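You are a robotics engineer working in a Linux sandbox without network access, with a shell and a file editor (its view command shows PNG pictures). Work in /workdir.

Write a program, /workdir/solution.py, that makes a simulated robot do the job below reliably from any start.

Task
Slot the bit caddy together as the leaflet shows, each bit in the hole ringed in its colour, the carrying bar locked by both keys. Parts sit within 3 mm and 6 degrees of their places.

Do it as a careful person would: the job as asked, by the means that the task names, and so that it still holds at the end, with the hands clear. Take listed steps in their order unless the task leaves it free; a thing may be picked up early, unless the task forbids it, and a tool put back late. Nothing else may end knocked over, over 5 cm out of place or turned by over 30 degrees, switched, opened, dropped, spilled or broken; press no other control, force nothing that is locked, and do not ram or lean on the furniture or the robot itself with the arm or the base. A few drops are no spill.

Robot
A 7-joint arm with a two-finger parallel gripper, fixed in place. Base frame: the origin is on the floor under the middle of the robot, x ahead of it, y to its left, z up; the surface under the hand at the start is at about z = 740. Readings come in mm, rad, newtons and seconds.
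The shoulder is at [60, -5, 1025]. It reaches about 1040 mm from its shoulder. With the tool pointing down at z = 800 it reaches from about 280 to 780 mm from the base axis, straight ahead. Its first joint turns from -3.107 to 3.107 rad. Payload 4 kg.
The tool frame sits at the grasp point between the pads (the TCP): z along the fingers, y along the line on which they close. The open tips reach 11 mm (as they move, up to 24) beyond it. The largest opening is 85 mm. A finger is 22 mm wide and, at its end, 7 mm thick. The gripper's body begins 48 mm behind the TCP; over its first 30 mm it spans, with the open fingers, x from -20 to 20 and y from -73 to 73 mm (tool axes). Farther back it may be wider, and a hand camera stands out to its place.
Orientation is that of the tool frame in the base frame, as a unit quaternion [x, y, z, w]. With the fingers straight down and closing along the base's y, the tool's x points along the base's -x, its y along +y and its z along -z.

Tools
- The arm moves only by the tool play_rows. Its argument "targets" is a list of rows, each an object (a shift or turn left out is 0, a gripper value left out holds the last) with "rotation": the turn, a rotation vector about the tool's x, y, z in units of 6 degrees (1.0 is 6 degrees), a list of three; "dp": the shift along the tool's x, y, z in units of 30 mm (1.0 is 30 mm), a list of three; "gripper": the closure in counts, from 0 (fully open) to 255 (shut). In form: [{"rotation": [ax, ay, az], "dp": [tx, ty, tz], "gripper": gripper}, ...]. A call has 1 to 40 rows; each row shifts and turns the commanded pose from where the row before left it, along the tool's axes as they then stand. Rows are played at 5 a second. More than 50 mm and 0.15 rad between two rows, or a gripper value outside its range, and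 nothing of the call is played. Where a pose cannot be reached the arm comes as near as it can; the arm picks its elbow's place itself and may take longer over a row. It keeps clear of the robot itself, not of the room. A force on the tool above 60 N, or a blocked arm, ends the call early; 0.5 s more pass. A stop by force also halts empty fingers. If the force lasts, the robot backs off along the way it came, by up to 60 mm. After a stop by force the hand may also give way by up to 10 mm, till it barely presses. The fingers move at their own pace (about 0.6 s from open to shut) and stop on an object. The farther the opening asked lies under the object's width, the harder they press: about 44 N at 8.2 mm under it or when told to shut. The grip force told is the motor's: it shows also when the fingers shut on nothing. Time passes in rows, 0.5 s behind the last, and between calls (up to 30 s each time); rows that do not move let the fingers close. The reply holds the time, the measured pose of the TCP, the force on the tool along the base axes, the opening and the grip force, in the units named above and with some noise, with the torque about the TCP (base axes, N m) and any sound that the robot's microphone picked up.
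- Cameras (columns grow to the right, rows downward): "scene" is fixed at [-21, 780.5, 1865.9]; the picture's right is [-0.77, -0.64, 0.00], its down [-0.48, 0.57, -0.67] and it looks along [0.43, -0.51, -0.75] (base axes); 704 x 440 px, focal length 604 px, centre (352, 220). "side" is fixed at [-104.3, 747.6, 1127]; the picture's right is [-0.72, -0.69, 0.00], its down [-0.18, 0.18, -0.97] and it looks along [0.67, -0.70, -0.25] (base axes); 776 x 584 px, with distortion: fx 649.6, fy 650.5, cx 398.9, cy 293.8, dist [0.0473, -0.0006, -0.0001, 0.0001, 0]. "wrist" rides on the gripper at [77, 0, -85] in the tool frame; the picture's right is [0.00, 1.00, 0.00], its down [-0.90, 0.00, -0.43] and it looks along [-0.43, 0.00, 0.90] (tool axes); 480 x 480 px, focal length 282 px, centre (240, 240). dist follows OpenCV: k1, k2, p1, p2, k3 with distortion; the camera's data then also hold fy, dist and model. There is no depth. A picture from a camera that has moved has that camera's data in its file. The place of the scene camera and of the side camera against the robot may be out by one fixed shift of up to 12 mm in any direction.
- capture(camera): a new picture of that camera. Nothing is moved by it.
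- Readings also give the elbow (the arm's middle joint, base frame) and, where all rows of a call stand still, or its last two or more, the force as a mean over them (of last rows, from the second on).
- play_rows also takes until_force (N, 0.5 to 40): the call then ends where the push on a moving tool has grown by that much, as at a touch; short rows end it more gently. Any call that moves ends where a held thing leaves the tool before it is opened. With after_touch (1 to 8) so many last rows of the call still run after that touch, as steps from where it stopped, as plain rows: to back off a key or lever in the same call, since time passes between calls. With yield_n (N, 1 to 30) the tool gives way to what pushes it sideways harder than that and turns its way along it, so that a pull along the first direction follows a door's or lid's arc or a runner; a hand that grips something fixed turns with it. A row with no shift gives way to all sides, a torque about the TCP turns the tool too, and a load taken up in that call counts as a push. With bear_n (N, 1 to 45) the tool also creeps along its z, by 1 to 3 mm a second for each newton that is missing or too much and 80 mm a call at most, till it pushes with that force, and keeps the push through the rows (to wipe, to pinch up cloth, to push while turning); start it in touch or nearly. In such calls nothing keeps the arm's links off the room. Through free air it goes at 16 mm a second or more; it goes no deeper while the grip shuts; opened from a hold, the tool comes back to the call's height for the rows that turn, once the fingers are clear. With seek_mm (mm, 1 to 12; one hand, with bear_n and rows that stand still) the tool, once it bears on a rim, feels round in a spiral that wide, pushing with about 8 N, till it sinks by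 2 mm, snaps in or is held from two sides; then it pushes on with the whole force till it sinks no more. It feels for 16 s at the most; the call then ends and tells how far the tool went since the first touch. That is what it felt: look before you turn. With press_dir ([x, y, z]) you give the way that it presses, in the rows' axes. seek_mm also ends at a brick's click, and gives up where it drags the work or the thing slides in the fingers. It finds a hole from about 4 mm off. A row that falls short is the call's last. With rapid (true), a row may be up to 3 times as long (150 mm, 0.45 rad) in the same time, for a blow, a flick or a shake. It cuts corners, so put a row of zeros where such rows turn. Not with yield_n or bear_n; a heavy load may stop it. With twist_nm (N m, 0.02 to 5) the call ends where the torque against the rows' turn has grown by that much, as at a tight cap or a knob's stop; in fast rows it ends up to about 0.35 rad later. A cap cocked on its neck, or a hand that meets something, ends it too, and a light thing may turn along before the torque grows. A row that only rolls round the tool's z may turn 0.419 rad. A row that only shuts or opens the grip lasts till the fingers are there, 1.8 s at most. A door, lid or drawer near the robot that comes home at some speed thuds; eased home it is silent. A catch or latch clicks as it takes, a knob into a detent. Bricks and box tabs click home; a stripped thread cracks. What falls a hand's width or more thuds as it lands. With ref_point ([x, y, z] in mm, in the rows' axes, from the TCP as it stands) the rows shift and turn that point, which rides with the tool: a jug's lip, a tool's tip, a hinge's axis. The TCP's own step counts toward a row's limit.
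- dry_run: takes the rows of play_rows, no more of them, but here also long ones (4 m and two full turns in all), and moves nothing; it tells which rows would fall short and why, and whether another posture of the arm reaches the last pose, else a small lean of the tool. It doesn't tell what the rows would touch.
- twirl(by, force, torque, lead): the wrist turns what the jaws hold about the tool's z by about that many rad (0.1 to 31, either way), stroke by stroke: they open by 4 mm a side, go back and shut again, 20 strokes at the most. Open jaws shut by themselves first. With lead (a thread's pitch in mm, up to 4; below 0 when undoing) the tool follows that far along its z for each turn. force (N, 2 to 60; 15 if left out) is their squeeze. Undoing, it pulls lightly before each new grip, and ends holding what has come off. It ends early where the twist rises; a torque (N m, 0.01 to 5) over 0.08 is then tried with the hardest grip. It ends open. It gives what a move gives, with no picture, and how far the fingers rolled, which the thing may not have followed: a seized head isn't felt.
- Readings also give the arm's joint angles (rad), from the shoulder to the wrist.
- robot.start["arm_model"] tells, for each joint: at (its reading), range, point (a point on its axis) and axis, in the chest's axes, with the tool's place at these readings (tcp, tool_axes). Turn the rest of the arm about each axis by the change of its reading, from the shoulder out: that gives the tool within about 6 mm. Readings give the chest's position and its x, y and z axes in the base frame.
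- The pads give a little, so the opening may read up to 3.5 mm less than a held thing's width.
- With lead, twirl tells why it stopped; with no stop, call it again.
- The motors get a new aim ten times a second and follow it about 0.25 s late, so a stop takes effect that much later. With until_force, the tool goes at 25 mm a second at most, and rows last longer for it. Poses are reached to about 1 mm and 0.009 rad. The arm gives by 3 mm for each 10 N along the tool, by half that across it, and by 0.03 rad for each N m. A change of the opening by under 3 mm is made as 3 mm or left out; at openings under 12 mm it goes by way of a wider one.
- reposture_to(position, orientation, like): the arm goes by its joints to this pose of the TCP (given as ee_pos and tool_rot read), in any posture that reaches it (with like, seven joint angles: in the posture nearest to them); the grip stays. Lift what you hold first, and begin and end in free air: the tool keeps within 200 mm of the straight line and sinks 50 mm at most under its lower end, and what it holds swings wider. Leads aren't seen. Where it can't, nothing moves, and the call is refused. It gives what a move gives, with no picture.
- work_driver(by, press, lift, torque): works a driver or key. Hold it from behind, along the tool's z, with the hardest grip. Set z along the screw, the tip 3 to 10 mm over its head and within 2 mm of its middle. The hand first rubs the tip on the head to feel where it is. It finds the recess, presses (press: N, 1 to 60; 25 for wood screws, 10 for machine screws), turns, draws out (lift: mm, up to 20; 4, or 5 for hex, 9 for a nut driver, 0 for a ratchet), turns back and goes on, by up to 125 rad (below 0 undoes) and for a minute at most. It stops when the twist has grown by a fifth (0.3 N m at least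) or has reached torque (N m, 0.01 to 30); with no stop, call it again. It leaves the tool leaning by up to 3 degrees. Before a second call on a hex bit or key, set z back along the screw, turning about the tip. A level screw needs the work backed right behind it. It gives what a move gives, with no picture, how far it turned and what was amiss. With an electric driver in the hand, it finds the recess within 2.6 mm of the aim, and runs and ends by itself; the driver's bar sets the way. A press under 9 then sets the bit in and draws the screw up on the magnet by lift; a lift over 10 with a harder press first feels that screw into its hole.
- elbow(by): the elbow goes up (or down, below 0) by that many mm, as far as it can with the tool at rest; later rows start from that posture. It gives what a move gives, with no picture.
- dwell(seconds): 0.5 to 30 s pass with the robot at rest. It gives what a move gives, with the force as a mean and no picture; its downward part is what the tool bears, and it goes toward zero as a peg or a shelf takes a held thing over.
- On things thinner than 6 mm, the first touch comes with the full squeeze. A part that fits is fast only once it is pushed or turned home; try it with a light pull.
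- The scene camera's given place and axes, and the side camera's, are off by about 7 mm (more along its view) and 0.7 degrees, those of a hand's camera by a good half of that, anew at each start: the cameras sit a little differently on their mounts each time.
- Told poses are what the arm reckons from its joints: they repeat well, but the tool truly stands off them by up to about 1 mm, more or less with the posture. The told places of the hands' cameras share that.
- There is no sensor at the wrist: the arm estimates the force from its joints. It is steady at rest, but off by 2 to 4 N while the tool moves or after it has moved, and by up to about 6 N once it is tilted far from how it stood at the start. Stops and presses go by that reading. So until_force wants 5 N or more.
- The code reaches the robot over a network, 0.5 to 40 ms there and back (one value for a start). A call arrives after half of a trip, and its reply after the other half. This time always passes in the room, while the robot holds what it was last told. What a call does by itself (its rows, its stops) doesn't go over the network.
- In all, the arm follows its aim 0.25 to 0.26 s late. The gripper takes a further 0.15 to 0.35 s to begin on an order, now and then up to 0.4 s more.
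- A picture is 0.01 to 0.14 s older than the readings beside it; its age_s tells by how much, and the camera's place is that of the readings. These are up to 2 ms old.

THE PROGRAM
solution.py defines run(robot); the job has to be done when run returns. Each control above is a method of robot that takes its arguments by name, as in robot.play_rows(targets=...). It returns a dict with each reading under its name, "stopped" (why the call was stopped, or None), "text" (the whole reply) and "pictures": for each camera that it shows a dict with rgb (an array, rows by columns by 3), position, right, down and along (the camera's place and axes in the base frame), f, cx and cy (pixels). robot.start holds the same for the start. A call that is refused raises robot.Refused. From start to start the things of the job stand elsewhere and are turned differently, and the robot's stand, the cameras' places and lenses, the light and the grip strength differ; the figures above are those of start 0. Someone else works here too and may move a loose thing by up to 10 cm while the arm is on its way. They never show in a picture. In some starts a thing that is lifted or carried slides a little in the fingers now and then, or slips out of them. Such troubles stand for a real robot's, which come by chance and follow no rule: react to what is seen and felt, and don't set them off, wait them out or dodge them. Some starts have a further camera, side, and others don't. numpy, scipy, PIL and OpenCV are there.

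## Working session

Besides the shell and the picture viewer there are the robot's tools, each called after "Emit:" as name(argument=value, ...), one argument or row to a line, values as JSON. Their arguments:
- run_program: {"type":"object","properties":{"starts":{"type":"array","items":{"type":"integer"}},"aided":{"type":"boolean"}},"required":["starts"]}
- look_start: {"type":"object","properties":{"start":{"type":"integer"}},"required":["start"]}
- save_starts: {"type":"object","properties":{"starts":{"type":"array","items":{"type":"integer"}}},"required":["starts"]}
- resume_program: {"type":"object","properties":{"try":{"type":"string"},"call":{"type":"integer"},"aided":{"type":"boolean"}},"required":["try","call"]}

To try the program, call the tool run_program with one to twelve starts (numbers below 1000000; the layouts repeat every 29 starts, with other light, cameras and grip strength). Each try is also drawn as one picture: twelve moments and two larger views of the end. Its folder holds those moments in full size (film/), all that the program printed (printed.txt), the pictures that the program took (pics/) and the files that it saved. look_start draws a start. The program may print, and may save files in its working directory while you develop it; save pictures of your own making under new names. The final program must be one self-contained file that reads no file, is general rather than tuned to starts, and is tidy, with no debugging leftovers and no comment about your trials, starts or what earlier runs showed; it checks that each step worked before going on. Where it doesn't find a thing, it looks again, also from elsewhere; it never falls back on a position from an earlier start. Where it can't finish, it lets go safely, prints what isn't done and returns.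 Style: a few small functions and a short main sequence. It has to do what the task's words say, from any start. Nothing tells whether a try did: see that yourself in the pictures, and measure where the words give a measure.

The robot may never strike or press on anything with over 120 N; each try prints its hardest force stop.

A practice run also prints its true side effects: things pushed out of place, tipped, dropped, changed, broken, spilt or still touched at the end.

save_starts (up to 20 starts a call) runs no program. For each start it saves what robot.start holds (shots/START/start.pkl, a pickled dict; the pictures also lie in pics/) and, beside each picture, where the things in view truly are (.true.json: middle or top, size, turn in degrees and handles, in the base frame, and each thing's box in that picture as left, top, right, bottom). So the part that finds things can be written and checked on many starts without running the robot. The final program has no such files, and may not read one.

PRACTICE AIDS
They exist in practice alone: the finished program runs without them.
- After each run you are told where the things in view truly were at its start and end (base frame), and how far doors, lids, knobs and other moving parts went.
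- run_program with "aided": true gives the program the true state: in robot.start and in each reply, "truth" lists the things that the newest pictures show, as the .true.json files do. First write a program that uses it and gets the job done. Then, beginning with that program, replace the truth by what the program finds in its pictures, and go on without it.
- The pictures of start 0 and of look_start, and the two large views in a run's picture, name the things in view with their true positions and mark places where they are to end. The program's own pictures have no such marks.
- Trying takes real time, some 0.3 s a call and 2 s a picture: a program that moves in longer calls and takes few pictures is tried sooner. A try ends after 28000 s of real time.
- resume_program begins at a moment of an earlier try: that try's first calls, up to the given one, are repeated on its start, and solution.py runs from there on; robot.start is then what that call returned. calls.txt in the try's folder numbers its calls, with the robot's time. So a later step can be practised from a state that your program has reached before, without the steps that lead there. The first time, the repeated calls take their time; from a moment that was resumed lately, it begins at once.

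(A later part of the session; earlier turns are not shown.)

```bash
cd /workdir; cat src/00_geometry.py src/15_parts.py src/35_plan.py
```

```text
"""Slots the bit caddy together as the leaflet shows.

Poses are 4x4 matrices in the base plate's frame (mm): origin in the middle of its top,
u (x) across it towards the leaflet, v (y) along it towards the green and white rings, z up.
"""
from collections import Counter, namedtuple
from contextlib import suppress
from copy import copy
from functools import cached_property, lru_cache
from heapq import heappop, heappush
from itertools import count, product

import cv2
import numpy as np
from numpy.linalg import inv, norm
from scipy.ndimage import map_coordinates
from scipy.spatial import ConvexHull
from scipy.spatial.transform import Rotation


class Trouble(Exception):
    """A step did not work."""


# ---------------------------------------------------------------- geometry

UP = np.array([0., 0., 1.])


def pose(shift=(0, 0, 0), turn=(0, 0, 0)):
    """A pose from a shift and a rotation vector in degrees."""
    T = np.eye(4)
    T[:3, :3] = cv2.Rodrigues(np.radians(np.array(turn, float)))[0]
    T[:3, 3] = shift
    return T


def poses(shifts, turns):
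    T = np.tile(np.eye(4), (len(turns), 1, 1))
    T[:, :3, :3], T[:, :3, 3] = Rotation.from_rotvec(turns, degrees=True).as_matrix(), shifts
    return T


def at(u=0, v=0, z=0, yaw=0):
    return pose((u, v, z), (0, 0, yaw))


def moved(T, shift):
    return pose(shift) @ T


def backed(hand, distance):
    return hand @ pose(-distance * UP)


def apply(T, points):
    """Points carried by a pose, or by each of a stack of poses."""
    return points @ np.swapaxes(T[..., :3, :3], -1, -2) + (T[:3, 3] if T.ndim == 2 else T[:, None, :3, 3])


def turn_of(T):
    return Rotation.from_matrix(T[:3, :3]).as_rotvec(degrees=True)


def unit(a):
    return a / np.maximum(norm(a, axis=-1, keepdims=True), 1e-9)


def swing(a, b):
    """The shortest turn that takes direction a to direction b."""
    return unit(np.cross(a, b)) * np.degrees(np.arccos(np.clip(b @ a, -1, 1)))[..., None]


def upright(T):
    return T @ pose(turn=swing(UP, T[2, :3]))


def hand_at(place, heading=0, lean=0):
    """The hand with its camera towards the heading, leaning so that the camera is uppermost."""
    return at(*place, heading) @ pose(turn=(0, -lean, 0)) @ np.diag([1., -1., -1., 1.])


def box(x, y, z):
    return np.array(list(product(x, y, z)), float)


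def ring(radius, z=0, centre=(0, 0), n=12):
    a = np.arange(n) * 2 * np.pi / n
    return np.c_[centre[0] + radius * np.cos(a), centre[1] + radius * np.sin(a), z + 0 * a]


def rectangle(half_x, half_y, z=0, centre=(0, 0)):
    return box((-half_x, half_x), (-half_y, half_y), (z,))[[0, 1, 3, 2]] + (*centre, 0)


def rod(radius, z0, z1):
    return np.vstack([ring(radius, z0), ring(radius, z1)])


def loop(corners):
    """The sides of a polygon, as pairs of points."""
    return list(zip(corners, np.roll(corners, -1, axis=0)))


def along(lines, step):
    """Points spread over some lines, and the line's direction at each."""
    points, ways = [np.zeros((0, 3))], [np.zeros((0, 3))]
    for a, b in lines:
        n = max(1, round(norm(b - a) / step))
        points.append(a + np.outer((np.arange(n) + .5) / n, b - a))
        ways.append(np.tile(unit(b - a), (n, 1)))
    return np.vstack(points), np.vstack(ways)


class Shape:
    """Convex solids, which hide and collide, and the edges that show in a picture."""

    def __init__(self, solids, lines=(), step=4):
        self.corners = np.vstack(solids)
        self.middle = self.corners.mean(0)
        self.planes, struts = [], []
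        for solid in solids:
            hull = ConvexHull(solid)
            self.planes.append(np.unique(hull.equations.round(4), axis=0))
            struts += {tuple(sorted(map(tuple, side))) for face in solid[hull.simplices] for side in loop(face)}
        points = np.vstack([self.corners, along(np.array(struts), 7)[0]])
        self.skin = points[np.unique((points / 5).round(), axis=0, return_index=True)[1]]
        self.lines = along(lines, step)

    def edges(self, eye):
        return self.lines

    def distance(self, points):
        return np.min([(points @ p[:, :3].T + p[:, 3]).max(-1) for p in self.planes], axis=0)

    def hides(self, points, eye, margin):
        hidden = np.zeros(len(points), bool)
        lens = 1 - 30 / norm(eye - points, axis=1)
        for p in self.planes:
            outside = points @ p[:, :3].T + p[:, 3] - margin
            rate = (eye - points) @ p[:, :3].T + 1e-9
            enter = np.where(rate < 0, -outside / rate, 0).max(1)
            leave = np.where(rate > 0, -outside / rate, 1).min(1)
            hidden |= np.maximum(enter, 0) < np.minimum(leave, lens)
        return hidden


class Thing:
    def __init__(self, name, shape, place=None):
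        self.name, self.shape, self.pose = name, shape, place

    @property
    def middle(self):
        return apply(self.pose, self.shape.middle)

    @property
    def stands(self):
        return self.pose[2, 2] > .995

    def distance(self, points):
        return self.shape.distance(apply(inv(self.pose), points))

    def hides(self, points, eye, margin):
        back = inv(self.pose)
        return self.shape.hides(apply(back, points), apply(back, eye), margin)


# ---------------------------------------------------------------- the parts, their grips and their seats

# The hand's pose in the part's frame, its opening before it shuts, the width held, how awkward it is,
# and the shifts (mm) and turns (degrees) of the part to expect: towards the camera, across the pads, upwards.
Grip = namedtuple('Grip', 'hand opening width cost play')
FIRM, SLIM = (.5, .4, 1.2, .1, .3, .2), (.6, .5, 1.2, 1, 1.5, .3)
SIDEWAYS, BALANCED = (1.2, .8, 1.2, 1.5, 7, 1.5), (.6, .5, 1.2, .3, 3, .3)
# A part's pose, the way it goes in, how far before that pose it meets an opening, how awkward it is,
# how far before the opening it is aimed, and the swerve with which it passes the gables on its way there.
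Seat = namedtuple('Seat', 'pose way depth cost lead swerve', defaults=(-UP, 20, 0, 20, at()))


class Part(Thing):
    """A part with its grips and seats, the turns about z that leave it alike, and how far off it may be seen."""

    def __init__(self, name, shape, grips, seats, spins=(0, 180), doubt=(1, 1, .4, .1, .1, .9)):
        super().__init__(name, shape)
        self.grips, self.seats, self.spins, self.doubt = grips, seats, spins, np.array(doubt)
        self.rack = Thing('rack', {BAR: RESTS, KEY: KEY_HOLDER}.get(shape, CLEATS))
        self.lost, self.cramped, self.home, self.laid = True, False, False, 0
        self.failures = Counter()


def grip_at(place, width, heading, lean, cost=0, play=FIRM):
    """A grip from above with the lowest corner of the fingertips at this place."""
    hand = backed(hand_at(place, heading, lean), reach_of_tips(round(width)))
    return Grip(moved(hand, 11 * abs(hand[2, 0]) * UP), width + 12, width, cost, play)


def board_part(name, shape, height, goal, swerve=at()):
    spots = (0,) if shape is GABLE else (0, -14, -21, -28, 14, 21, 28)
    grips = [grip_at((x, 0, height + higher), 9, 0, lean, abs(x) / 20 + abs(lean - 5) / 12 + higher / 4)
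             for x, lean, higher in product(spots, range(-30, 41, 10), (0, 6))]
    return Part(name, shape, grips, [Seat(goal, swerve=swerve)])


def bit_part(name):
    radius, place = BITS[name][:2]
    grips = [Grip(backed(hand_at((0, 0, 80), 0, lean), reach_of_tips(round(2 * radius)) - beyond),
                  2 * radius + 12, 2 * radius, abs(lean) / 10 + (18 - beyond) / 5, SLIM)
             for lean in range(-30, 41, 10) for beyond in (18, 8)]
    return Part(name, BitShape(radius), grips, [Seat(at(*place, -20))], range(0, 360, 15), (1, 1, 1, 1, 1, 0))


def side_grips(bit):
    """Grips on a bit that does not stand: across its head or shank, or on the rim of its head's two faces."""
    radius, grips = bit.shape.radius, []
    for height, width, cost in ((80, 2 * radius, 0), (86, 2 * radius, 4), (52, 8, 2), (38, 8, 2.5), (20, 8, 4)):
        for lean, side, beyond in product(range(45, 136, 15), (1, -1), (10, 6, 3.5, 1, -1.5)):
            sin, cos = np.sin(np.radians(lean)), np.cos(np.radians(lean))
            if beyond * sin + 11 * abs(cos) > 3.3:
                hand = hand_at((0, 0, height - 8 * cos * (beyond < 3)), 0, side * lean)
                grips.append(Grip(backed(hand, reach_of_tips(round(width)) - beyond), width + 8, width,
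                                  cost + abs(lean - 60) / 30 + (10 - beyond) ** 2 / 20, SIDEWAYS))
    for heading, offset in product((90, -90), (0, 5, -5)):
        hand = hand_at((0, offset, bit.shape.neck + .6 + reach_of_tips(14)), heading)
        grips.append(Grip(pose(80 * UP, (0, 90, 0)) @ hand, 22, 14, 7, SIDEWAYS))
    return grips + [grip._replace(opening=grip.width + 4, cost=grip.cost + 8) for grip in grips]


def fallen_grips(part):
    """Leaning grips all along a wooden part that has fallen: on its faces, or across two opposite edges."""
    skin, grips = part.shape.skin, []
    length, thickness, _ = 2 * skin.max(0)
    spots = [0] if part.shape in (GABLE, KEY) else [s * x for x in (18, 44, 68, 93, 126) for s in (-1, 1)]
    for x in (x for x in spots if abs(x) < length / 2 - 5):
        low, high = np.percentile(skin[abs(skin[:, 0] - x) < 11, 2], (0, 100))
        cost = 1 + abs(x) / 25
        for (z, roll), lean in product(((high, 0), (low, 180)), (-45, -30, 0, 30, 45)):
            for depth, room, extra in ((min(23, .7 * (high - low)), 12, 0), (7, 5, 7)):
                hand = pose((x, 0, z), (roll, 0, 0)) @ grip_at(-depth * UP, thickness, 0, lean).hand
                grips.append(Grip(hand, thickness + room, thickness, cost + extra, BALANCED))
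        z, width, heading = {GABLE: (85, 70, 90), KEY: (37.5, 26, 90)}.get(
            part.shape, ((low + high) / 2, round(high - low), 0))
        for about, lean, depth in product((0, 180), (-45, -30, -15, 15, 30, 45, 55), (3, 1)):
            hand = hand_at((x, z, -depth), heading + about, lean)
            hand = pose(turn=(90, 0, 0)) @ hand @ pose((np.copysign(11, lean), 0, -reach_of_tips(width)))
            grips.append(Grip(hand, width + 10, width, cost + 5 - 2 * depth, SIDEWAYS))
    return part.grips + [grip for grip in grips
                         if part.shape.distance(apply(grip.hand, hand_shape(round(grip.opening)).skin)).min() > 2]


def bar_grips(x):
    """Grips across the bar with the fingers leaning towards its +x end, which the camera then sees between them."""
    return [grip_at((x, 0, z), 20, 180, lean, abs(lean + 27) / 4 + z + 6, BALANCED)
            for lean in (-15, -25, -30) for z in (-6, 2)]


def key_seat(side):
    return Seat(at(0, 122 * side, WINDOW - 11), -UP, 28.5, 0, 10, at(0, 4 * side))


def kit_parts():
    """The loose parts in the leaflet's order."""
    parts = [board_part('gable', GABLE, 100, at(0, v, -20)) for v in (-112, 112)]
    parts += [board_part('tenoned rail', TENONED_RAIL, 28, at(0, 0, -20, 90), at(yaw=25))]
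    parts += [board_part('side rail', SIDE_RAIL, 17, at(u, 0, 0, 90)) for u in (-56, 56)]
    parts += [board_part('divider', DIVIDER, 17, at(0, v, 0)) for v in (-56, 0, 56)]
    parts += [bit_part(name) for name in BITS]
    seats = [Seat(at(0, -112 * side, WINDOW, 90), np.array([0., side, 0]), 149.5, 2 - 2 * side) for side in (1, -1)]
    parts += [Part('bar', BAR, bar_grips(-20), seats, doubt=(3, 1, .5, .1, 2, .5))]
    grips = [grip_at((0, 8, 23), 26, 90, lean, abs(lean) / 5, SLIM) for lean in (0, -15, -30)]
    return parts + [Part('key', KEY, grips, []) for _ in range(2)]


# ---------------------------------------------------------------- planning

HOVER = 45      # how far the open hand stands back from a grip
Plan = namedtuple('Plan', 'cost grip spin seat')


def clearance(things, hands, opening, load=None):
    """The least gap between the things and the hand at these poses, with the points of a load in it."""
    points = hand_shape(round(opening)).skin
    points = apply(np.array(hands), points if load is None else np.vstack([points, load])).reshape(-1, 3)
    gap, low, high = 99, points.min(0) - 15, points.max(0) + 15
    for thing in things:
        corners = apply(thing.pose, thing.shape.corners)
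        least, most = corners.min(0), corners.max(0)
        if (least < high).all() and (most > low).all():
            near = ((points > least - 15) & (points < most + 15)).all(1)
            gap = min(gap, thing.distance(points[near]).min(initial=99))
    return gap


def crowding(arm, things, grip, hand, seat):
    """How awkward it is to come to a pose with the open hand and to leave it with the part, or the reverse."""
    hover, drawn = backed(hand, HOVER), moved(hand, -(seat.depth + 5) * seat.way)
    gap = clearance(things, [hand], grip.width)
    if gap > .8:
        gap = min(gap, clearance(things, [hand, backed(hand, 20), hover, moved(hover, 50 * UP)], grip.opening),
                  clearance(things, [drawn, moved(drawn, 40 * UP)], grip.width))
    strain = max(arm.strain(hand), *(min(arm.strain(T), 10) for T in (hover, drawn)))
    return strain + (6 / gap ** 1.5 if gap > .8 else np.inf)


def tilt_cost(hand):
    return 12 * hand[2, 1] ** 2 + (1 + hand[2, 2]) ** 2 if hand[2, 2] < -.2 else np.inf


def lying_seats(arm, things, bit, block):
    """Free places on the mat around the block to lay a bit down on, turned so that it is easy to stand up
    from there and cannot roll far towards the bench's edge."""
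    radius = bit.shape.radius
    lying = pose((0, 0, radius), (0, 90 - np.degrees((radius - SHANK) / HEAD), 0)) @ pose(-HEAD * UP)
    grip, seats = Grip(backed(hand_at((0, 0, 80), 0, 60), 21), 2 * radius + 24, 2 * radius, 0, SIDEWAYS), []
    for u, v, yaw in product(range(-165, 166, 15), range(-140, 141, 20), range(0, 360, 30)):
        place = block.pose @ at(u, v, 0, yaw) @ lying
        body = apply(place, bit.shape.corners)
        room = min(*(MAT_SIZE - abs(body[:, :2]).max(0)),
                   *(thing.distance(body + 20 * UP * (thing.shape is BENCH)).min() for thing in things))
        if room > 12:
            risk = max(-60 - place[0, 3], 0) / 40
            seats.append(Seat(place, -UP, 0, 5 + 5 * bit.laid + 60 / room + risk + arm.strain(place @ grip.hand)))
    seats = [seat._replace(cost=seat.cost + crowding(arm, things, grip, seat.pose @ grip.hand, seat))
             for seat in sorted(seats, key=lambda seat: seat.cost)[:150]]
    return sorted(seats, key=lambda seat: seat.cost)[:16]


def rack_seats(arm, things, part, grips):
    """The seats of a fallen part in the racks that have room for it: upright or, as steps towards that,
    a long board on its end and the bar on an edge, from which it topples."""
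    solids, seats, stood = [thing for thing in things if thing.name not in ('rack', 'bench')], [], copy(part)
    faces = [grip for grip in grips if grip.width == 9 and grip.cost < 3 and abs(grip.hand[0, 2]) > .6]

    def free(place):
        return min(thing.distance(apply(place, part.shape.skin)).min() for thing in solids) > 5

    for rack in (thing.pose for thing in things if thing.shape is part.rack.shape and free(thing.pose)):
        seats.append(Seat(rack, -UP, 15 * (part.shape is not BAR)))
        for side in (1, -1):
            if part.shape is BAR:
                edge = pose((0, 10 * side, 0))
                seats.append(Seat(rack @ edge @ pose(turn=(-35 * side, 0, 0)) @ inv(edge), -UP, 0, 3))
            elif part.shape not in (GABLE, KEY):
                on_end = pose(part.shape.corners[:, 0].max() * UP, (0, 90 * side, 0)) @ pose(-part.shape.middle)
                stood.pose = rack @ on_end
                onward = best_plan(arm, things, stood, faces, [Seat(rack, -UP, 15)])
                seats.append(Seat(stood.pose, -UP, 15, 3 + onward.cost))
    return seats


def blindness(things, hand, seat):
    """The cost of a hand's pose from which its camera cannot look down on a part that goes into its seat."""
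    marks = seat.pose[:3, 3] - np.outer((seat.depth + 1, seat.depth + 15), seat.way)
    eye = apply(hand, CAMERA) - (seat.depth + seat.lead) * seat.way
    hidden = np.any([thing.hides(marks, eye, 1) for thing in things if thing.shape is not BENCH], axis=0)
    return 2 * hidden.mean() + 16 * max(.85 - unit(eye - marks[0])[2], 0)


def best_plan(arm, things, part, grips, seats):
    """The easiest way to take a part to one of the seats."""
    order, queue = count(), []

    def offer(cost, *stage):
        if cost < 50:
            heappush(queue, (cost, next(order), stage))

    @lru_cache(None)
    def best_seat(i):
        best = (np.inf, None)
        for seat, spin in product(seats, part.spins):
            seat = seat._replace(pose=seat.pose @ at(yaw=spin))
            hand = seat.pose @ grips[i].hand
            cost = seat.cost + tilt_cost(hand)
            if cost + arm.strain(hand) < best[0] and seat.way @ hand[:3, 2] > 0:
                cost += crowding(arm, things, grips[i], hand, seat)
                if cost < best[0] and part.name in BITS and seat.depth:
                    cost += blindness(things, hand, seat)
                best = min(best, (cost, seat), key=lambda b: b[0])
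        return best

    for (i, grip), spin in product(enumerate(grips), part.spins):
        hand = part.pose @ at(yaw=spin) @ grip.hand
        if hand[2, 2] < -.6:
            cost = grip.cost + tilt_cost(hand) + 3 * part.failures[grip.hand.tobytes()]
            offer(cost + arm.strain(hand), i, spin, cost, hand)
    while queue:
        total, _, (i, spin, cost, hand) = heappop(queue)
        if hand is not None:
            offer(cost + crowding(arm, things, grips[i], hand, Seat(part.pose)), i, spin, cost, None)
        elif cost is not None:
            offer(total + best_seat(i)[0], i, spin, None, None)
        else:
            return Plan(total, grips[i], spin, best_seat(i)[1])
    return Plan(np.inf, None, None, None)
```

Emit:
run_program(
  starts=[400,401,402,403,404,405,406,407,408,409],
)

```text
start 400: the program ran to its end; ended at 1230 s after 660 calls; force stops 0; side effects: none; picture: runs/023_start400/film.png
truly, at the start (base frame, mm): gable end middle [495.0, 310.0, 826.0], turned 0.0 degrees; long side rail middle [620.0, 195.0, 772.0], turned -90.0 degrees; gable end middle [495.0, 255.0, 826.0], turned 0.0 degrees; long side rail middle [680.0, 195.0, 772.0], turned -90.0 degrees; tenoned rail middle [683.0, -115.0, 782.0], turned -90.0 degrees; cross divider middle [495.0, 200.0, 772.0], turned 0.0 degrees; cross divider middle [495.0, 147.0, 772.0], turned 0.0 degrees; cross divider middle [495.0, 94.0, 772.0], turned 0.0 degrees; white boring bit middle [615.0, -394.0, 795.0], turned -90.0 degrees; yellow boring bit middle [545.0, -456.0, 795.0], turned -90.0 degrees; orange boring bit middle [615.0, -518.0, 795.0], turned -90.0 degrees; red boring bit middle [545.0, -332.0, 795.0], turned -90.0 degrees; green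 boring bit middle [461.0, -485.0, 760.0], turned 124.0 degrees; blue boring bit middle [647.0, -302.0, 765.0], turned 16.0 degrees; purple boring bit middle [514.0, -393.0, 775.0], turned 116.0 degrees; black boring bit middle [615.0, -456.0, 795.0], turned -90.0 degrees
truly, at the end (base frame, mm): gable end middle [550.0, -227.0, 830.0], turned 0.0 degrees; long side rail middle [606.0, -114.0, 796.0], turned 90.0 degrees; gable end middle [550.0, -2.0, 830.0], turned 0.0 degrees; long side rail middle [494.0, -114.0, 796.0], turned 90.0 degrees; tenoned rail middle [550.0, -114.0, 786.0], turned -90.0 degrees; cross divider middle [550.0, -58.0, 796.0], turned 0.0 degrees; cross divider middle [551.0, -171.0, 796.0], turned 0.0 degrees; cross divider middle [550.0, -114.0, 796.0], turned 0.0 degrees; white boring bit middle [523.0, -31.0, 799.0], turned -135.0 degrees; yellow boring bit middle [523.0, -87.0, 799.0], turned -45.0 degrees; orange boring bit middle [523.0, -142.0, 799.0], turned -75.0 degrees; red boring bit middle [523.0, -199.0, 799.0], turned 60.0 degrees; green boring bit middle [579.0, -30.0, 799.0], turned 58.0 degrees; blue boring bit middle [579.0, -87.0, 799.0], turned 19.0 degrees; purple boring bit middle [579.0, -142.0, 799.0], turned 126.0 degrees; black boring bit middle [579.0, -198.0, 799.0], turned -150.0 degrees
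The caddy is complete.

start 401: the program ran to its end; ended at 1610 s after 778 calls; force stops 0; side effects: none; picture: runs/023_start401/film.png
truly, at the start (base frame, mm): gable end middle [495.0, 560.0, 826.0], turned 0.0 degrees; long side rail middle [620.0, 445.0, 772.0], turned -90.0 degrees; gable end middle [495.0, 505.0, 826.0], turned 0.0 degrees; long side rail middle [680.0, 445.0, 772.0], turned -90.0 degrees; tenoned rail middle [683.0, 135.0, 782.0], turned -90.0 degrees; cross divider middle [495.0, 450.0, 772.0], turned 0.0 degrees; cross divider middle [495.0, 397.0, 772.0], turned 0.0 degrees; cross divider middle [495.0, 344.0, 772.0], turned 0.0 degrees; white boring bit middle [615.0, -144.0, 795.0], turned -90.0 degrees; yellow boring bit middle [545.0, -206.0, 795.0], turned -90.0 degrees; orange boring bit middle [615.0, -268.0, 795.0], turned -90.0 degrees; red boring bit middle [545.0, -82.0, 795.0], turned -90.0 degrees; green boring bit middle [577.0, -305.0, 760.0], turned -86.0 degrees; blue boring bit middle [652.0, -61.0, 761.0], turned -155.0 degrees; purple boring bit middle [502.0, -130.0, 762.0], turned 2.0 degrees; black boring bit middle [615.0, -206.0, 795.0], turned -90.0 degrees
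truly, at the end (base frame, mm): gable end middle [495.0, 157.0, 836.0], turned -13.0 degrees; long side rail middle [464.0, 280.0, 807.0], turned -103.0 degrees; gable end middle [546.0, 375.0, 838.0], turned -13.0 degrees; long side rail middle [572.0, 255.0, 799.0], turned -103.0 degrees; tenoned rail middle [518.0, 268.0, 793.0], turned -103.0 degrees; cross divider middle [531.0, 322.0, 804.0], turned -13.0 degrees; cross divider middle [518.0, 267.0, 803.0], turned -13.0 degrees; cross divider middle [505.0, 213.0, 802.0], turned -13.0 degrees; white boring bit middle [511.0, 354.0, 809.0], turned -178.0 degrees; yellow boring bit middle [498.0, 299.0, 809.0], turned -90.0 degrees; orange boring bit middle [486.0, 244.0, 808.0], turned -71.0 degrees; red boring bit middle [473.0, 190.0, 807.0], turned -12.0 degrees; green boring bit middle [566.0, 342.0, 805.0], turned 156.0 degrees; blue boring bit middle [553.0, 287.0, 805.0], turned 0.0 degrees; purple boring bit middle [540.0, 232.0, 804.0], turned 133.0 degrees; black boring bit middle [528.0, 179.0, 804.0], turned -13.0 degrees
Trying again: the arm was stopped on its way.
Trying again: the bar has slid in the fingers.
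Trying again: the fingers met something at the bar.
Stopped: the bar is not to be seen. Not in place: bar, key, key

start 402: the program ran to its end; ended at 2066 s after 784 calls; force stops 0; side effects: none; picture: runs/023_start402/film.png
truly, at the start (base frame, mm): gable end middle [545.0, 310.0, 826.0], turned 0.0 degrees; long side rail middle [670.0, 195.0, 772.0], turned -90.0 degrees; gable end middle [545.0, 255.0, 826.0], turned 0.0 degrees; long side rail middle [730.0, 195.0, 772.0], turned -90.0 degrees; tenoned rail middle [733.0, -115.0, 782.0], turned -90.0 degrees; cross divider middle [545.0, 200.0, 772.0], turned 0.0 degrees; cross divider middle [545.0, 147.0, 772.0], turned 0.0 degrees; cross divider middle [545.0, 94.0, 772.0], turned 0.0 degrees; white boring bit middle [665.0, -394.0, 795.0], turned -90.0 degrees; yellow boring bit middle [595.0, -456.0, 795.0], turned -90.0 degrees; orange boring bit middle [665.0, -518.0, 795.0], turned -90.0 degrees; red boring bit middle [595.0, -330.0, 796.0], turned -90.0 degrees; green boring bit middle [548.0, -494.0, 760.0], turned -12.0 degrees; blue boring bit middle [706.0, -323.0, 761.0], turned -6.0 degrees; purple boring bit middle [565.0, -370.0, 775.0], turned -30.0 degrees; black boring bit middle [729.0, -464.0, 764.0], turned -36.0 degrees
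truly, at the end (base frame, mm): gable end middle [545.0, 310.0, 826.0], turned 0.0 degrees; long side rail middle [670.0, 195.0, 772.0], turned -90.0 degrees; gable end middle [601.0, -3.0, 830.0], turned 0.0 degrees; long side rail middle [730.0, 195.0, 772.0], turned -90.0 degrees; tenoned rail middle [733.0, -115.0, 782.0], turned -90.0 degrees; cross divider middle [545.0, 200.0, 772.0], turned 0.0 degrees; cross divider middle [545.0, 147.0, 772.0], turned 0.0 degrees; cross divider middle [545.0, 94.0, 772.0], turned 0.0 degrees; white boring bit middle [665.0, -394.0, 795.0], turned -90.0 degrees; yellow boring bit middle [595.0, -456.0, 795.0], turned -90.0 degrees; orange boring bit middle [665.0, -518.0, 795.0], turned -90.0 degrees; red boring bit middle [595.0, -330.0, 796.0], turned -90.0 degrees; green boring bit middle [665.0, -456.0, 795.0], turned 87.0 degrees; blue boring bit middle [665.0, -331.0, 795.0], turned 5.0 degrees; purple boring bit middle [593.0, -395.0, 796.0], turned -9.0 degrees; black boring bit middle [593.0, -519.0, 796.0], turned 64.0 degrees
Trying again: the purple does not go in.
Trying again: it found no way there; nothing moved.
Trying again: the gable is not where it was.
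Trying again: there is no room to take the gable.
Trying again: the gable is not where it was.
Trying again: the gable is not where it was.
Trying again: the gable is not where it was.
Trying again: the gable is not where it was.
Trying again: there is no room to take the gable.
Trying again: the gable is not where it was.
Trying again: the gable is not where it was.
Trying again: there is no room to take the gable.
Trying again: the gable is not where it was.
Stopped: the gable could not be put in. Not in place: gable, tenoned rail, side rail, side rail, divider, divider, divider, black, purple, blue, green, red, orange, yellow, white, bar, key, key

start 403: the program ran to its end; ended at 1384 s after 752 calls; force stops 0; side effects: none; picture: runs/023_start403/film.png
truly, at the start (base frame, mm): gable end middle [545.0, 410.0, 826.0], turned 0.0 degrees; long side rail middle [670.0, 295.0, 772.0], turned -90.0 degrees; gable end middle [545.0, 355.0, 826.0], turned 0.0 degrees; long side rail middle [730.0, 295.0, 772.0], turned -90.0 degrees; tenoned rail middle [733.0, -15.0, 782.0], turned -90.0 degrees; cross divider middle [545.0, 300.0, 772.0], turned 0.0 degrees; cross divider middle [545.0, 247.0, 772.0], turned 0.0 degrees; cross divider middle [545.0, 194.0, 772.0], turned 0.0 degrees; white boring bit middle [665.0, -294.0, 795.0], turned -90.0 degrees; yellow boring bit middle [595.0, -356.0, 795.0], turned -90.0 degrees; orange boring bit middle [665.0, -418.0, 795.0], turned -90.0 degrees; red boring bit middle [595.0, -232.0, 795.0], turned -90.0 degrees; green boring bit middle [546.0, -375.0, 760.0], turned -176.0 degrees; blue boring bit middle [722.0, -212.0, 761.0], turned 54.0 degrees; purple boring bit middle [553.0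, -280.0, 762.0], turned -156.0 degrees; black boring bit middle [665.0, -356.0, 795.0], turned -90.0 degrees
truly, at the end (base frame, mm): gable end middle [601.0, 97.0, 830.0], turned 0.0 degrees; long side rail middle [545.0, -15.0, 796.0], turned 90.0 degrees; gable end middle [601.0, -127.0, 830.0], turned 0.0 degrees; long side rail middle [657.0, -15.0, 796.0], turned 90.0 degrees; tenoned rail middle [600.0, -14.0, 786.0], turned -90.0 degrees; cross divider middle [600.0, -15.0, 796.0], turned 0.0 degrees; cross divider middle [601.0, -71.0, 796.0], turned 0.0 degrees; cross divider middle [600.0, 41.0, 796.0], turned 0.0 degrees; white boring bit middle [573.0, 69.0, 799.0], turned -165.0 degrees; yellow boring bit middle [573.0, 13.0, 799.0], turned -75.0 degrees; orange boring bit middle [573.0, -42.0, 799.0], turned -102.0 degrees; red boring bit middle [573.0, -99.0, 799.0], turned 0.0 degrees; green boring bit middle [628.0, 69.0, 799.0], turned 90.0 degrees; blue boring bit middle [629.0, 13.0, 799.0], turned 18.0 degrees; purple boring bit middle [629.0, -43.0, 799.0], turned 117.0 degrees; black boring bit middle [629.0, -98.0, 799.0], turned -105.0 degrees
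Trying again: the arm was stopped on its way.
Trying again: the black slipped.
The caddy is complete.

start 404: the program ran to its end; ended at 1466 s after 605 calls; force stops 0; side effects: none; picture: runs/023_start404/film.png
truly, at the start (base frame, mm): gable end middle [545.0, 410.0, 826.0], turned 0.0 degrees; long side rail middle [670.0, 295.0, 772.0], turned -90.0 degrees; gable end middle [545.0, 355.0, 826.0], turned 0.0 degrees; long side rail middle [730.0, 295.0, 772.0], turned -90.0 degrees; tenoned rail middle [733.0, -15.0, 782.0], turned -90.0 degrees; cross divider middle [545.0, 300.0, 772.0], turned 0.0 degrees; cross divider middle [545.0, 247.0, 772.0], turned 0.0 degrees; cross divider middle [545.0, 194.0, 772.0], turned 0.0 degrees; white boring bit middle [665.0, -294.0, 795.0], turned -90.0 degrees; yellow boring bit middle [595.0, -356.0, 795.0], turned -90.0 degrees; orange boring bit middle [665.0, -418.0, 795.0], turned -90.0 degrees; red boring bit middle [595.0, -232.0, 795.0], turned -90.0 degrees; green boring bit middle [537.0, -411.0, 760.0], turned 171.0 degrees; blue boring bit middle [722.0, -215.0, 761.0], turned 60.0 degrees; purple boring bit middle [595.0, -294.0, 795.0], turned -90.0 degrees; black boring bit middle [720.0, -359.0, 764.0], turned 12.0 degrees
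truly, at the end (base frame, mm): gable end middle [600.0, -127.0, 830.0], turned 0.0 degrees; long side rail middle [648.0, 296.0, 766.0], turned -90.0 degrees; gable end middle [600.0, 97.0, 830.0], turned 0.0 degrees; long side rail middle [544.0, -14.0, 796.0], turned 90.0 degrees; tenoned rail middle [600.0, -15.0, 786.0], turned -90.0 degrees; cross divider middle [545.0, 300.0, 772.0], turned 0.0 degrees; cross divider middle [545.0, 247.0, 772.0], turned 0.0 degrees; cross divider middle [545.0, 194.0, 772.0], turned 0.0 degrees; white boring bit middle [665.0, -294.0, 795.0], turned -90.0 degrees; yellow boring bit middle [595.0, -356.0, 795.0], turned -90.0 degrees; orange boring bit middle [665.0, -418.0, 795.0], turned -90.0 degrees; red boring bit middle [595.0, -232.0, 795.0], turned -90.0 degrees; green boring bit middle [666.0, -356.0, 795.0], turned 80.0 degrees; blue boring bit middle [666.0, -232.0, 795.0], turned -11.0 degrees; purple boring bit middle [595.0, -294.0, 795.0], turned -90.0 degrees; black boring bit middle [595.0, -418.0, 795.0], turned 62.0 degrees
Trying again: the gable does not go in.
Trying again: the side rail slipped.
Trying again: the arm was stopped on its way.
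Trying again: there is no room to take the side rail.
Trying again: there is no room to take the side rail.
Trying again: there is no room to take the side rail.
Trying again: there is no room to take the side rail.
Trying again: there is no room to take the side rail.
Trying again: there is no room to take the side rail.
Trying again: there is no room to take the side rail.
Trying again: there is no room to take the side rail.
Trying again: there is no room to take the side rail.
Trying again: there is no room to take the side rail.
Stopped: the side rail could not be put in. Not in place: side rail, divider, divider, divider, black, purple, blue, green, red, orange, yellow, white, bar, key, key

start 405: the program ran to its end; ended at 1508 s after 751 calls; force stops 0; side effects: none; picture: runs/023_start405/film.png
truly, at the start (base frame, mm): gable end middle [445.0, 360.0, 826.0], turned 0.0 degrees; long side rail middle [570.0, 245.0, 772.0], turned -90.0 degrees; gable end middle [445.0, 305.0, 826.0], turned 0.0 degrees; long side rail middle [630.0, 245.0, 772.0], turned -90.0 degrees; tenoned rail middle [633.0, -65.0, 782.0], turned -90.0 degrees; cross divider middle [445.0, 250.0, 772.0], turned 0.0 degrees; cross divider middle [445.0, 197.0, 772.0], turned 0.0 degrees; cross divider middle [445.0, 144.0, 772.0], turned 0.0 degrees; white boring bit middle [565.0, -344.0, 795.0], turned -90.0 degrees; yellow boring bit middle [495.0, -406.0, 795.0], turned -90.0 degrees; orange boring bit middle [565.0, -468.0, 795.0], turned -90.0 degrees; red boring bit middle [495.0, -282.0, 795.0], turned -90.0 degrees; green boring bit middle [452.0, -486.0, 760.0], turned 175.0 degrees; blue boring bit middle [598.0, -287.0, 761.0], turned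 7.0 degrees; purple boring bit middle [448.0, -329.0, 762.0], turned -149.0 degrees; black boring bit middle [663.0, -431.0, 757.0], turned 97.0 degrees
truly, at the end (base frame, mm): gable end middle [501.0, 47.0, 830.0], turned 0.0 degrees; long side rail middle [557.0, -65.0, 796.0], turned 90.0 degrees; gable end middle [501.0, -177.0, 830.0], turned 0.0 degrees; long side rail middle [445.0, -65.0, 796.0], turned 90.0 degrees; tenoned rail middle [501.0, -64.0, 786.0], turned -90.0 degrees; cross divider middle [501.0, -8.0, 796.0], turned 0.0 degrees; cross divider middle [501.0, -120.0, 796.0], turned 0.0 degrees; cross divider middle [501.0, -64.0, 796.0], turned 0.0 degrees; white boring bit middle [473.0, 19.0, 799.0], turned -150.0 degrees; yellow boring bit middle [473.0, -37.0, 799.0], turned -30.0 degrees; orange boring bit middle [472.0, -92.0, 799.0], turned -60.0 degrees; red boring bit middle [473.0, -149.0, 799.0], turned 60.0 degrees; green boring bit middle [529.0, 19.0, 799.0], turned 64.0 degrees; blue boring bit middle [529.0, -37.0, 799.0], turned -23.0 degrees; purple boring bit middle [527.0, -91.0, 800.0], turned 97.0 degrees; black boring bit middle [529.0, -149.0, 799.0], turned 176.0 degrees
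Trying again: the arm was stopped on its way.
The caddy is complete.

start 406: the program ran to its end; ended at 1159 s after 639 calls; force stops 0; side effects: none; picture: runs/023_start406/film.png
truly, at the start (base frame, mm): gable end middle [495.0, 460.0, 826.0], turned 0.0 degrees; long side rail middle [620.0, 345.0, 772.0], turned -90.0 degrees; gable end middle [495.0, 405.0, 826.0], turned 0.0 degrees; long side rail middle [680.0, 345.0, 772.0], turned -90.0 degrees; tenoned rail middle [683.0, 35.0, 782.0], turned -90.0 degrees; cross divider middle [495.0, 350.0, 772.0], turned 0.0 degrees; cross divider middle [495.0, 297.0, 772.0], turned 0.0 degrees; cross divider middle [495.0, 244.0, 772.0], turned 0.0 degrees; white boring bit middle [615.0, -244.0, 795.0], turned -90.0 degrees; yellow boring bit middle [545.0, -306.0, 795.0], turned -90.0 degrees; orange boring bit middle [615.0, -368.0, 795.0], turned -90.0 degrees; red boring bit middle [545.0, -182.0, 795.0], turned -90.0 degrees; green boring bit middle [552.0, -408.0, 760.0], turned -100.0 degrees; blue boring bit middle [670.0, -160.0, 761.0], turned 137.0 degrees; purple boring bit middle [545.0, -244.0, 795.0], turned -90.0 degrees; black boring bit middle [615.0, -306.0, 795.0], turned -90.0 degrees
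truly, at the end (base frame, mm): gable end middle [551.0, 147.0, 830.0], turned 0.0 degrees; long side rail middle [495.0, 35.0, 796.0], turned -90.0 degrees; gable end middle [551.0, -77.0, 830.0], turned 0.0 degrees; long side rail middle [607.0, 35.0, 796.0], turned -90.0 degrees; tenoned rail middle [550.0, 35.0, 786.0], turned -90.0 degrees; cross divider middle [550.0, 91.0, 796.0], turned 0.0 degrees; cross divider middle [551.0, -21.0, 796.0], turned 0.0 degrees; cross divider middle [551.0, 35.0, 796.0], turned 0.0 degrees; white boring bit middle [523.0, 119.0, 799.0], turned -165.0 degrees; yellow boring bit middle [523.0, 63.0, 799.0], turned -75.0 degrees; orange boring bit middle [523.0, 7.0, 799.0], turned -60.0 degrees; red boring bit middle [523.0, -49.0, 799.0], turned 0.0 degrees; green boring bit middle [579.0, 119.0, 799.0], turned -30.0 degrees; blue boring bit middle [579.0, 63.0, 799.0], turned 160.0 degrees; purple boring bit middle [579.0, 7.0, 799.0], turned -60.0 degrees; black boring bit middle [579.0, -49.0, 799.0], turned 30.0 degrees
The caddy is complete.

start 407: the program ran to its end; ended at 1281 s after 688 calls; force stops 0; side effects: none; picture: runs/023_start407/film.png
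truly, at the start (base frame, mm): gable end middle [495.0, 360.0, 826.0], turned 0.0 degrees; long side rail middle [620.0, 245.0, 772.0], turned -90.0 degrees; gable end middle [495.0, 305.0, 826.0], turned 0.0 degrees; long side rail middle [680.0, 245.0, 772.0], turned -90.0 degrees; tenoned rail middle [683.0, -65.0, 782.0], turned -90.0 degrees; cross divider middle [495.0, 250.0, 772.0], turned 0.0 degrees; cross divider middle [495.0, 197.0, 772.0], turned 0.0 degrees; cross divider middle [495.0, 144.0, 772.0], turned 0.0 degrees; white boring bit middle [615.0, -344.0, 795.0], turned -90.0 degrees; yellow boring bit middle [545.0, -406.0, 795.0], turned -90.0 degrees; orange boring bit middle [615.0, -468.0, 795.0], turned -90.0 degrees; red boring bit middle [545.0, -282.0, 795.0], turned -90.0 degrees; green boring bit middle [477.0, -507.0, 758.0], turned 170.0 degrees; blue boring bit middle [666.0, -278.0, 761.0], turned -2.0 degrees; purple boring bit middle [494.0, -316.0, 762.0], turned -168.0 degrees; black boring bit middle [666.0, -368.0, 764.0], turned -42.0 degrees
truly, at the end (base frame, mm): gable end middle [551.0, 47.0, 830.0], turned 0.0 degrees; long side rail middle [495.0, -65.0, 796.0], turned 90.0 degrees; gable end middle [550.0, -177.0, 830.0], turned 0.0 degrees; long side rail middle [607.0, -65.0, 796.0], turned 90.0 degrees; tenoned rail middle [550.0, -64.0, 786.0], turned -90.0 degrees; cross divider middle [551.0, -65.0, 796.0], turned 0.0 degrees; cross divider middle [550.0, -121.0, 796.0], turned 0.0 degrees; cross divider middle [551.0, -9.0, 796.0], turned 0.0 degrees; white boring bit middle [523.0, 19.0, 799.0], turned -150.0 degrees; yellow boring bit middle [522.0, -37.0, 799.0], turned -30.0 degrees; orange boring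 bit middle [522.0, -93.0, 799.0], turned -90.0 degrees; red boring bit middle [523.0, -149.0, 799.0], turned 0.0 degrees; green boring bit middle [579.0, 20.0, 799.0], turned 26.0 degrees; blue boring bit middle [578.0, -37.0, 799.0], turned 50.0 degrees; purple boring bit middle [578.0, -93.0, 799.0], turned 87.0 degrees; black boring bit middle [579.0, -149.0, 799.0], turned -5.0 degrees
The caddy is complete.

start 408: the program ran to its end; ended at 1116 s after 612 calls; force stops 0; side effects: none; picture: runs/023_start408/film.png
truly, at the start (base frame, mm): gable end middle [495.0, 360.0, 826.0], turned 0.0 degrees; long side rail middle [620.0, 245.0, 772.0], turned -90.0 degrees; gable end middle [495.0, 305.0, 826.0], turned 0.0 degrees; long side rail middle [680.0, 245.0, 772.0], turned -90.0 degrees; tenoned rail middle [683.0, -65.0, 782.0], turned -90.0 degrees; cross divider middle [495.0, 250.0, 772.0], turned 0.0 degrees; cross divider middle [495.0, 197.0, 772.0], turned 0.0 degrees; cross divider middle [495.0, 144.0, 772.0], turned 0.0 degrees; white boring bit middle [615.0, -344.0, 795.0], turned -90.0 degrees; yellow boring bit middle [545.0, -406.0, 795.0], turned -90.0 degrees; orange boring bit middle [615.0, -468.0, 795.0], turned -90.0 degrees; red boring bit middle [545.0, -282.0, 795.0], turned -90.0 degrees; green boring bit middle [501.0, -486.0, 760.0], turned 47.0 degrees; blue boring bit middle [615.0, -282.0, 795.0], turned -90.0 degrees; purple boring bit middle [502.0, -328.0, 762.0], turned -1.0 degrees; black boring bit middle [640.0, -416.0, 795.0], turned -5.0 degrees
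truly, at the end (base frame, mm): gable end middle [550.0, 47.0, 830.0], turned 0.0 degrees; long side rail middle [494.0, -64.0, 796.0], turned 90.0 degrees; gable end middle [550.0, -177.0, 830.0], turned 0.0 degrees; long side rail middle [606.0, -65.0, 796.0], turned 90.0 degrees; tenoned rail middle [550.0, -65.0, 786.0], turned -90.0 degrees; cross divider middle [550.0, -9.0, 796.0], turned 0.0 degrees; cross divider middle [550.0, -121.0, 796.0], turned 0.0 degrees; cross divider middle [550.0, -65.0, 796.0], turned 0.0 degrees; white boring bit middle [523.0, 19.0, 799.0], turned -135.0 degrees; yellow boring bit middle [522.0, -37.0, 799.0], turned -45.0 degrees; orange boring bit middle [522.0, -93.0, 799.0], turned -90.0 degrees; red boring bit middle [523.0, -149.0, 799.0], turned 60.0 degrees; green boring bit middle [579.0, 19.0, 799.0], turned 75.0 degrees; blue boring bit middle [578.0, -37.0, 799.0], turned -45.0 degrees; purple boring bit middle [578.0, -93.0, 799.0], turned 112.0 degrees; black boring bit middle [578.0, -149.0, 799.0], turned -35.0 degrees
The caddy is complete.

start 409: the program ran to its end; ended at 1531 s after 797 calls; force stops 0; side effects: none; picture: runs/023_start409/film.png
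truly, at the start (base frame, mm): gable end middle [95.0, 605.0, 826.0], turned 45.0 degrees; long side rail middle [265.0, 612.0, 772.0], turned -45.0 degrees; gable end middle [134.0, 566.0, 826.0], turned 45.0 degrees; long side rail middle [308.0, 654.0, 772.0], turned -45.0 degrees; tenoned rail middle [529.0, 437.0, 782.0], turned -45.0 degrees; cross divider middle [173.0, 527.0, 772.0], turned 45.0 degrees; cross divider middle [211.0, 489.0, 772.0], turned 45.0 degrees; cross divider middle [248.0, 452.0, 772.0], turned 45.0 degrees; white boring bit middle [678.0, 192.0, 795.0], turned -45.0 degrees; yellow boring bit middle [672.0, 98.0, 795.0], turned -45.0 degrees; orange boring bit middle [766.0, 104.0, 795.0], turned -45.0 degrees; red boring bit middle [585.0, 186.0, 795.0], turned -45.0 degrees; green boring bit middle [665.0, 55.0, 760.0], turned -137.0 degrees; blue boring bit middle [692.0, 277.0, 760.0], turned -88.0 degrees; purple boring bit middle [570.0, 131.0, 762.0], turned 41.0 degrees; black boring bit middle [776.0, 214.0, 757.0], turned -2.0 degrees
truly, at the end (base frame, mm): gable end middle [356.0, 423.0, 830.0], turned 45.0 degrees; long side rail middle [475.0, 383.0, 796.0], turned 135.0 degrees; gable end middle [515.0, 264.0, 830.0], turned 45.0 degrees; long side rail middle [396.0, 304.0, 796.0], turned 135.0 degrees; tenoned rail middle [435.0, 344.0, 786.0], turned -45.0 degrees; cross divider middle [396.0, 383.0, 796.0], turned 45.0 degrees; cross divider middle [475.0, 304.0, 796.0], turned 45.0 degrees; cross divider middle [435.0, 344.0, 796.0], turned 45.0 degrees; white boring bit middle [356.0, 383.0, 799.0], turned -120.0 degrees; yellow boring bit middle [396.0, 343.0, 799.0], turned 0.0 degrees; orange boring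 bit middle [436.0, 304.0, 799.0], turned -45.0 degrees; red boring bit middle [475.0, 264.0, 799.0], turned 45.0 degrees; green boring bit middle [396.0, 422.0, 799.0], turned 110.0 degrees; blue boring bit middle [435.0, 383.0, 799.0], turned 76.0 degrees; purple boring bit middle [475.0, 343.0, 799.0], turned -178.0 degrees; black boring bit middle [515.0, 304.0, 799.0], turned 55.0 degrees
Trying again: the fingers met something at the purple.
Trying again: the fingers met something at the purple.
Trying again: the arm was stopped on its way.
Trying again: the arm was stopped on its way.
The caddy is complete.
```

```bash
cd /workdir; cp -r src src_023; ls runs/023_start401 runs/023_start401/film; ls runs/023_start401/pics | wc -l; ls runs/023_start401/pics | tail -5; head -c 1500 runs/023_start401/calls.txt; echo; tail -n 100 runs/023_start401/calls.txt | cut -c1-200
```

```text
runs/023_start401:
calls.txt
film
film.png
pics
printed.txt
solution.py

runs/023_start401/film:
00_0s.png
01_35s.png
02_111s.png
03_162s.png
04_261s.png
05_369s.png
06_566s.png
07_779s.png
08_962s.png
09_1127s.png
10_1435s.png
11_1610s.png
498
830_wrist.png
832_wrist.json
832_wrist.png
834_wrist.json
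834_wrist.png
1 8.1 s reposture_to
2 8.1 s capture
3 12.7 s play_rows
4 12.7 s capture
5 16.2 s play_rows
6 19.7 s play_rows
7 19.8 s capture
8 23.3 s play_rows
9 23.4 s capture
10 24.9 s play_rows
11 24.9 s capture
12 28.5 s play_rows
13 28.5 s capture
14 31.9 s play_rows
15 31.9 s capture
16 33.3 s play_rows
17 35.5 s play_rows
18 38.7 s play_rows
19 39.7 s play_rows
20 41.4 s play_rows
21 43.1 s play_rows
22 46.8 s play_rows
23 46.9 s capture
24 49.5 s play_rows
25 49.5 s capture
26 52.0 s play_rows
27 52.1 s capture
28 54.7 s play_rows
29 54.7 s capture
30 57.3 s play_rows
31 57.3 s capture
32 59.9 s play_rows
33 60.0 s capture
34 62.5 s play_rows
35 62.6 s capture
36 65.2 s play_rows
37 65.2 s capture
38 68.0 s play_rows
39 68.1 s capture
40 70.7 s play_rows
41 70.7 s capture
42 73.3 s play_rows
43 73.3 s capture
44 75.9 s play_rows
45 76.0 s capture
46 110.7 s play_rows
47 110.8 s capture
48 112.7 s play_rows
49 112.8 s capture
50 114.8 s play_rows
51 114.8 s capture
52 119.1 s play_rows
53 120.8 s play_rows
54 123.0 s play_rows
55 123.0 s capture
56 126.2 s play_rows
57 127.6 s play_rows
58 129.1 s play_rows
59 135.0 s play_rows
60 136.9 s play_rows
61 136.9 s capture
62 139.1 s play_rows
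63 145.1 s play_rows
64 147.1 s play_rows
65 148.8 s play_rows
66 150.2 s play_rows
67 150.2 s capture
68 153.4 s play_rows
69 155.2 s play_rows
70 160.4 s play_rows
71 160.5 s capture
72 162.5 s play_rows
73 162.5 s capture
74 164.5 s play_rows
75 164.5 s capture
76 168.0 s play_rows
77 169.6 s pl
679 1314.5 s play_rows
680 1314.6 s capture
681 1317.2 s play_rows
682 1317.2 s capture
683 1320.0 s play_rows
684 1320.0 s capture
685 1322.6 s play_rows
686 1322.6 s capture
687 1325.2 s play_rows
688 1325.2 s capture
689 1327.8 s play_rows
690 1327.9 s capture
691 1362.8 s play_rows
692 1362.9 s capture
693 1364.8 s play_rows
694 1364.9 s capture
695 1366.8 s play_rows
696 1366.9 s capture
697 1368.6 s play_rows
698 1370.3 s play_rows
699 1372.1 s play_rows
700 1372.2 s capture
701 1375.2 s play_rows
702 1376.5 s play_rows
703 1377.8 s play_rows
704 1379.3 s play_rows
705 1381.0 s play_rows
706 1385.8 s play_rows
707 1385.8 s capture
708 1388.6 s play_rows
709 1388.6 s capture
710 1390.8 s play_rows
711 1390.8 s capture
712 1393.0 s play_rows
713 1393.1 s capture
714 1419.0 s play_rows
715 1419.0 s capture
716 1421.7 s play_rows
717 1421.7 s capture
718 1424.1 s play_rows
719 1424.1 s capture
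720 1426.7 s play_rows
721 1426.8 s capture
722 1429.3 s play_rows
723 1429.4 s capture
724 1432.0 s play_rows
725 1432.0 s capture
726 1434.6 s play_rows
727 1434.7 s capture
728 1437.2 s play_rows
729 1437.3 s capture
730 1440.2 s play_rows
731 1440.2 s capture
732 1442.8 s play_rows
733 1442.8 s capture
734 1445.4 s play_rows
735 1445.5 s capture
736 1448.0 s play_rows
737 1448.1 s capture
738 1481.4 s play_rows
739 1481.5 s capture
740 1483.7 s play_rows
741 1483.7 s capture
742 1485.9 s play_rows
743 1485.9 s capture
744 1488.1 s play_rows
745 1488.1 s capture
746 1515.4 s play_rows
747 1515.5 s capture
748 1518.0 s play_rows
749 1518.1 s capture
750 1520.7 s play_rows
751 1520.7 s capture
752 1523.3 s play_rows
753 1523.3 s capture
754 1525.9 s play_rows
755 1526.0 s capture
756 1528.6 s play_rows
757 1528.6 s capture
758 1531.2 s play_rows
759 1531.2 s capture
760 1533.8 s play_rows
761 1533.8 s capture
762 1536.6 s play_rows
763 1536.6 s capture
764 1539.2 s play_rows
765 1539.2 s capture
766 1541.8 s play_rows
767 1541.9 s capture
768 1544.5 s play_rows
769 1544.5 s capture
770 1580.2 s play_rows
771 1580.3 s capture
772 1582.4 s play_rows
773 1582.5 s capture
774 1584.7 s play_rows
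775 1584.7 s capture
776 1586.9 s play_rows
777 1586.9 s capture
778 1609.9 s play_rows
```

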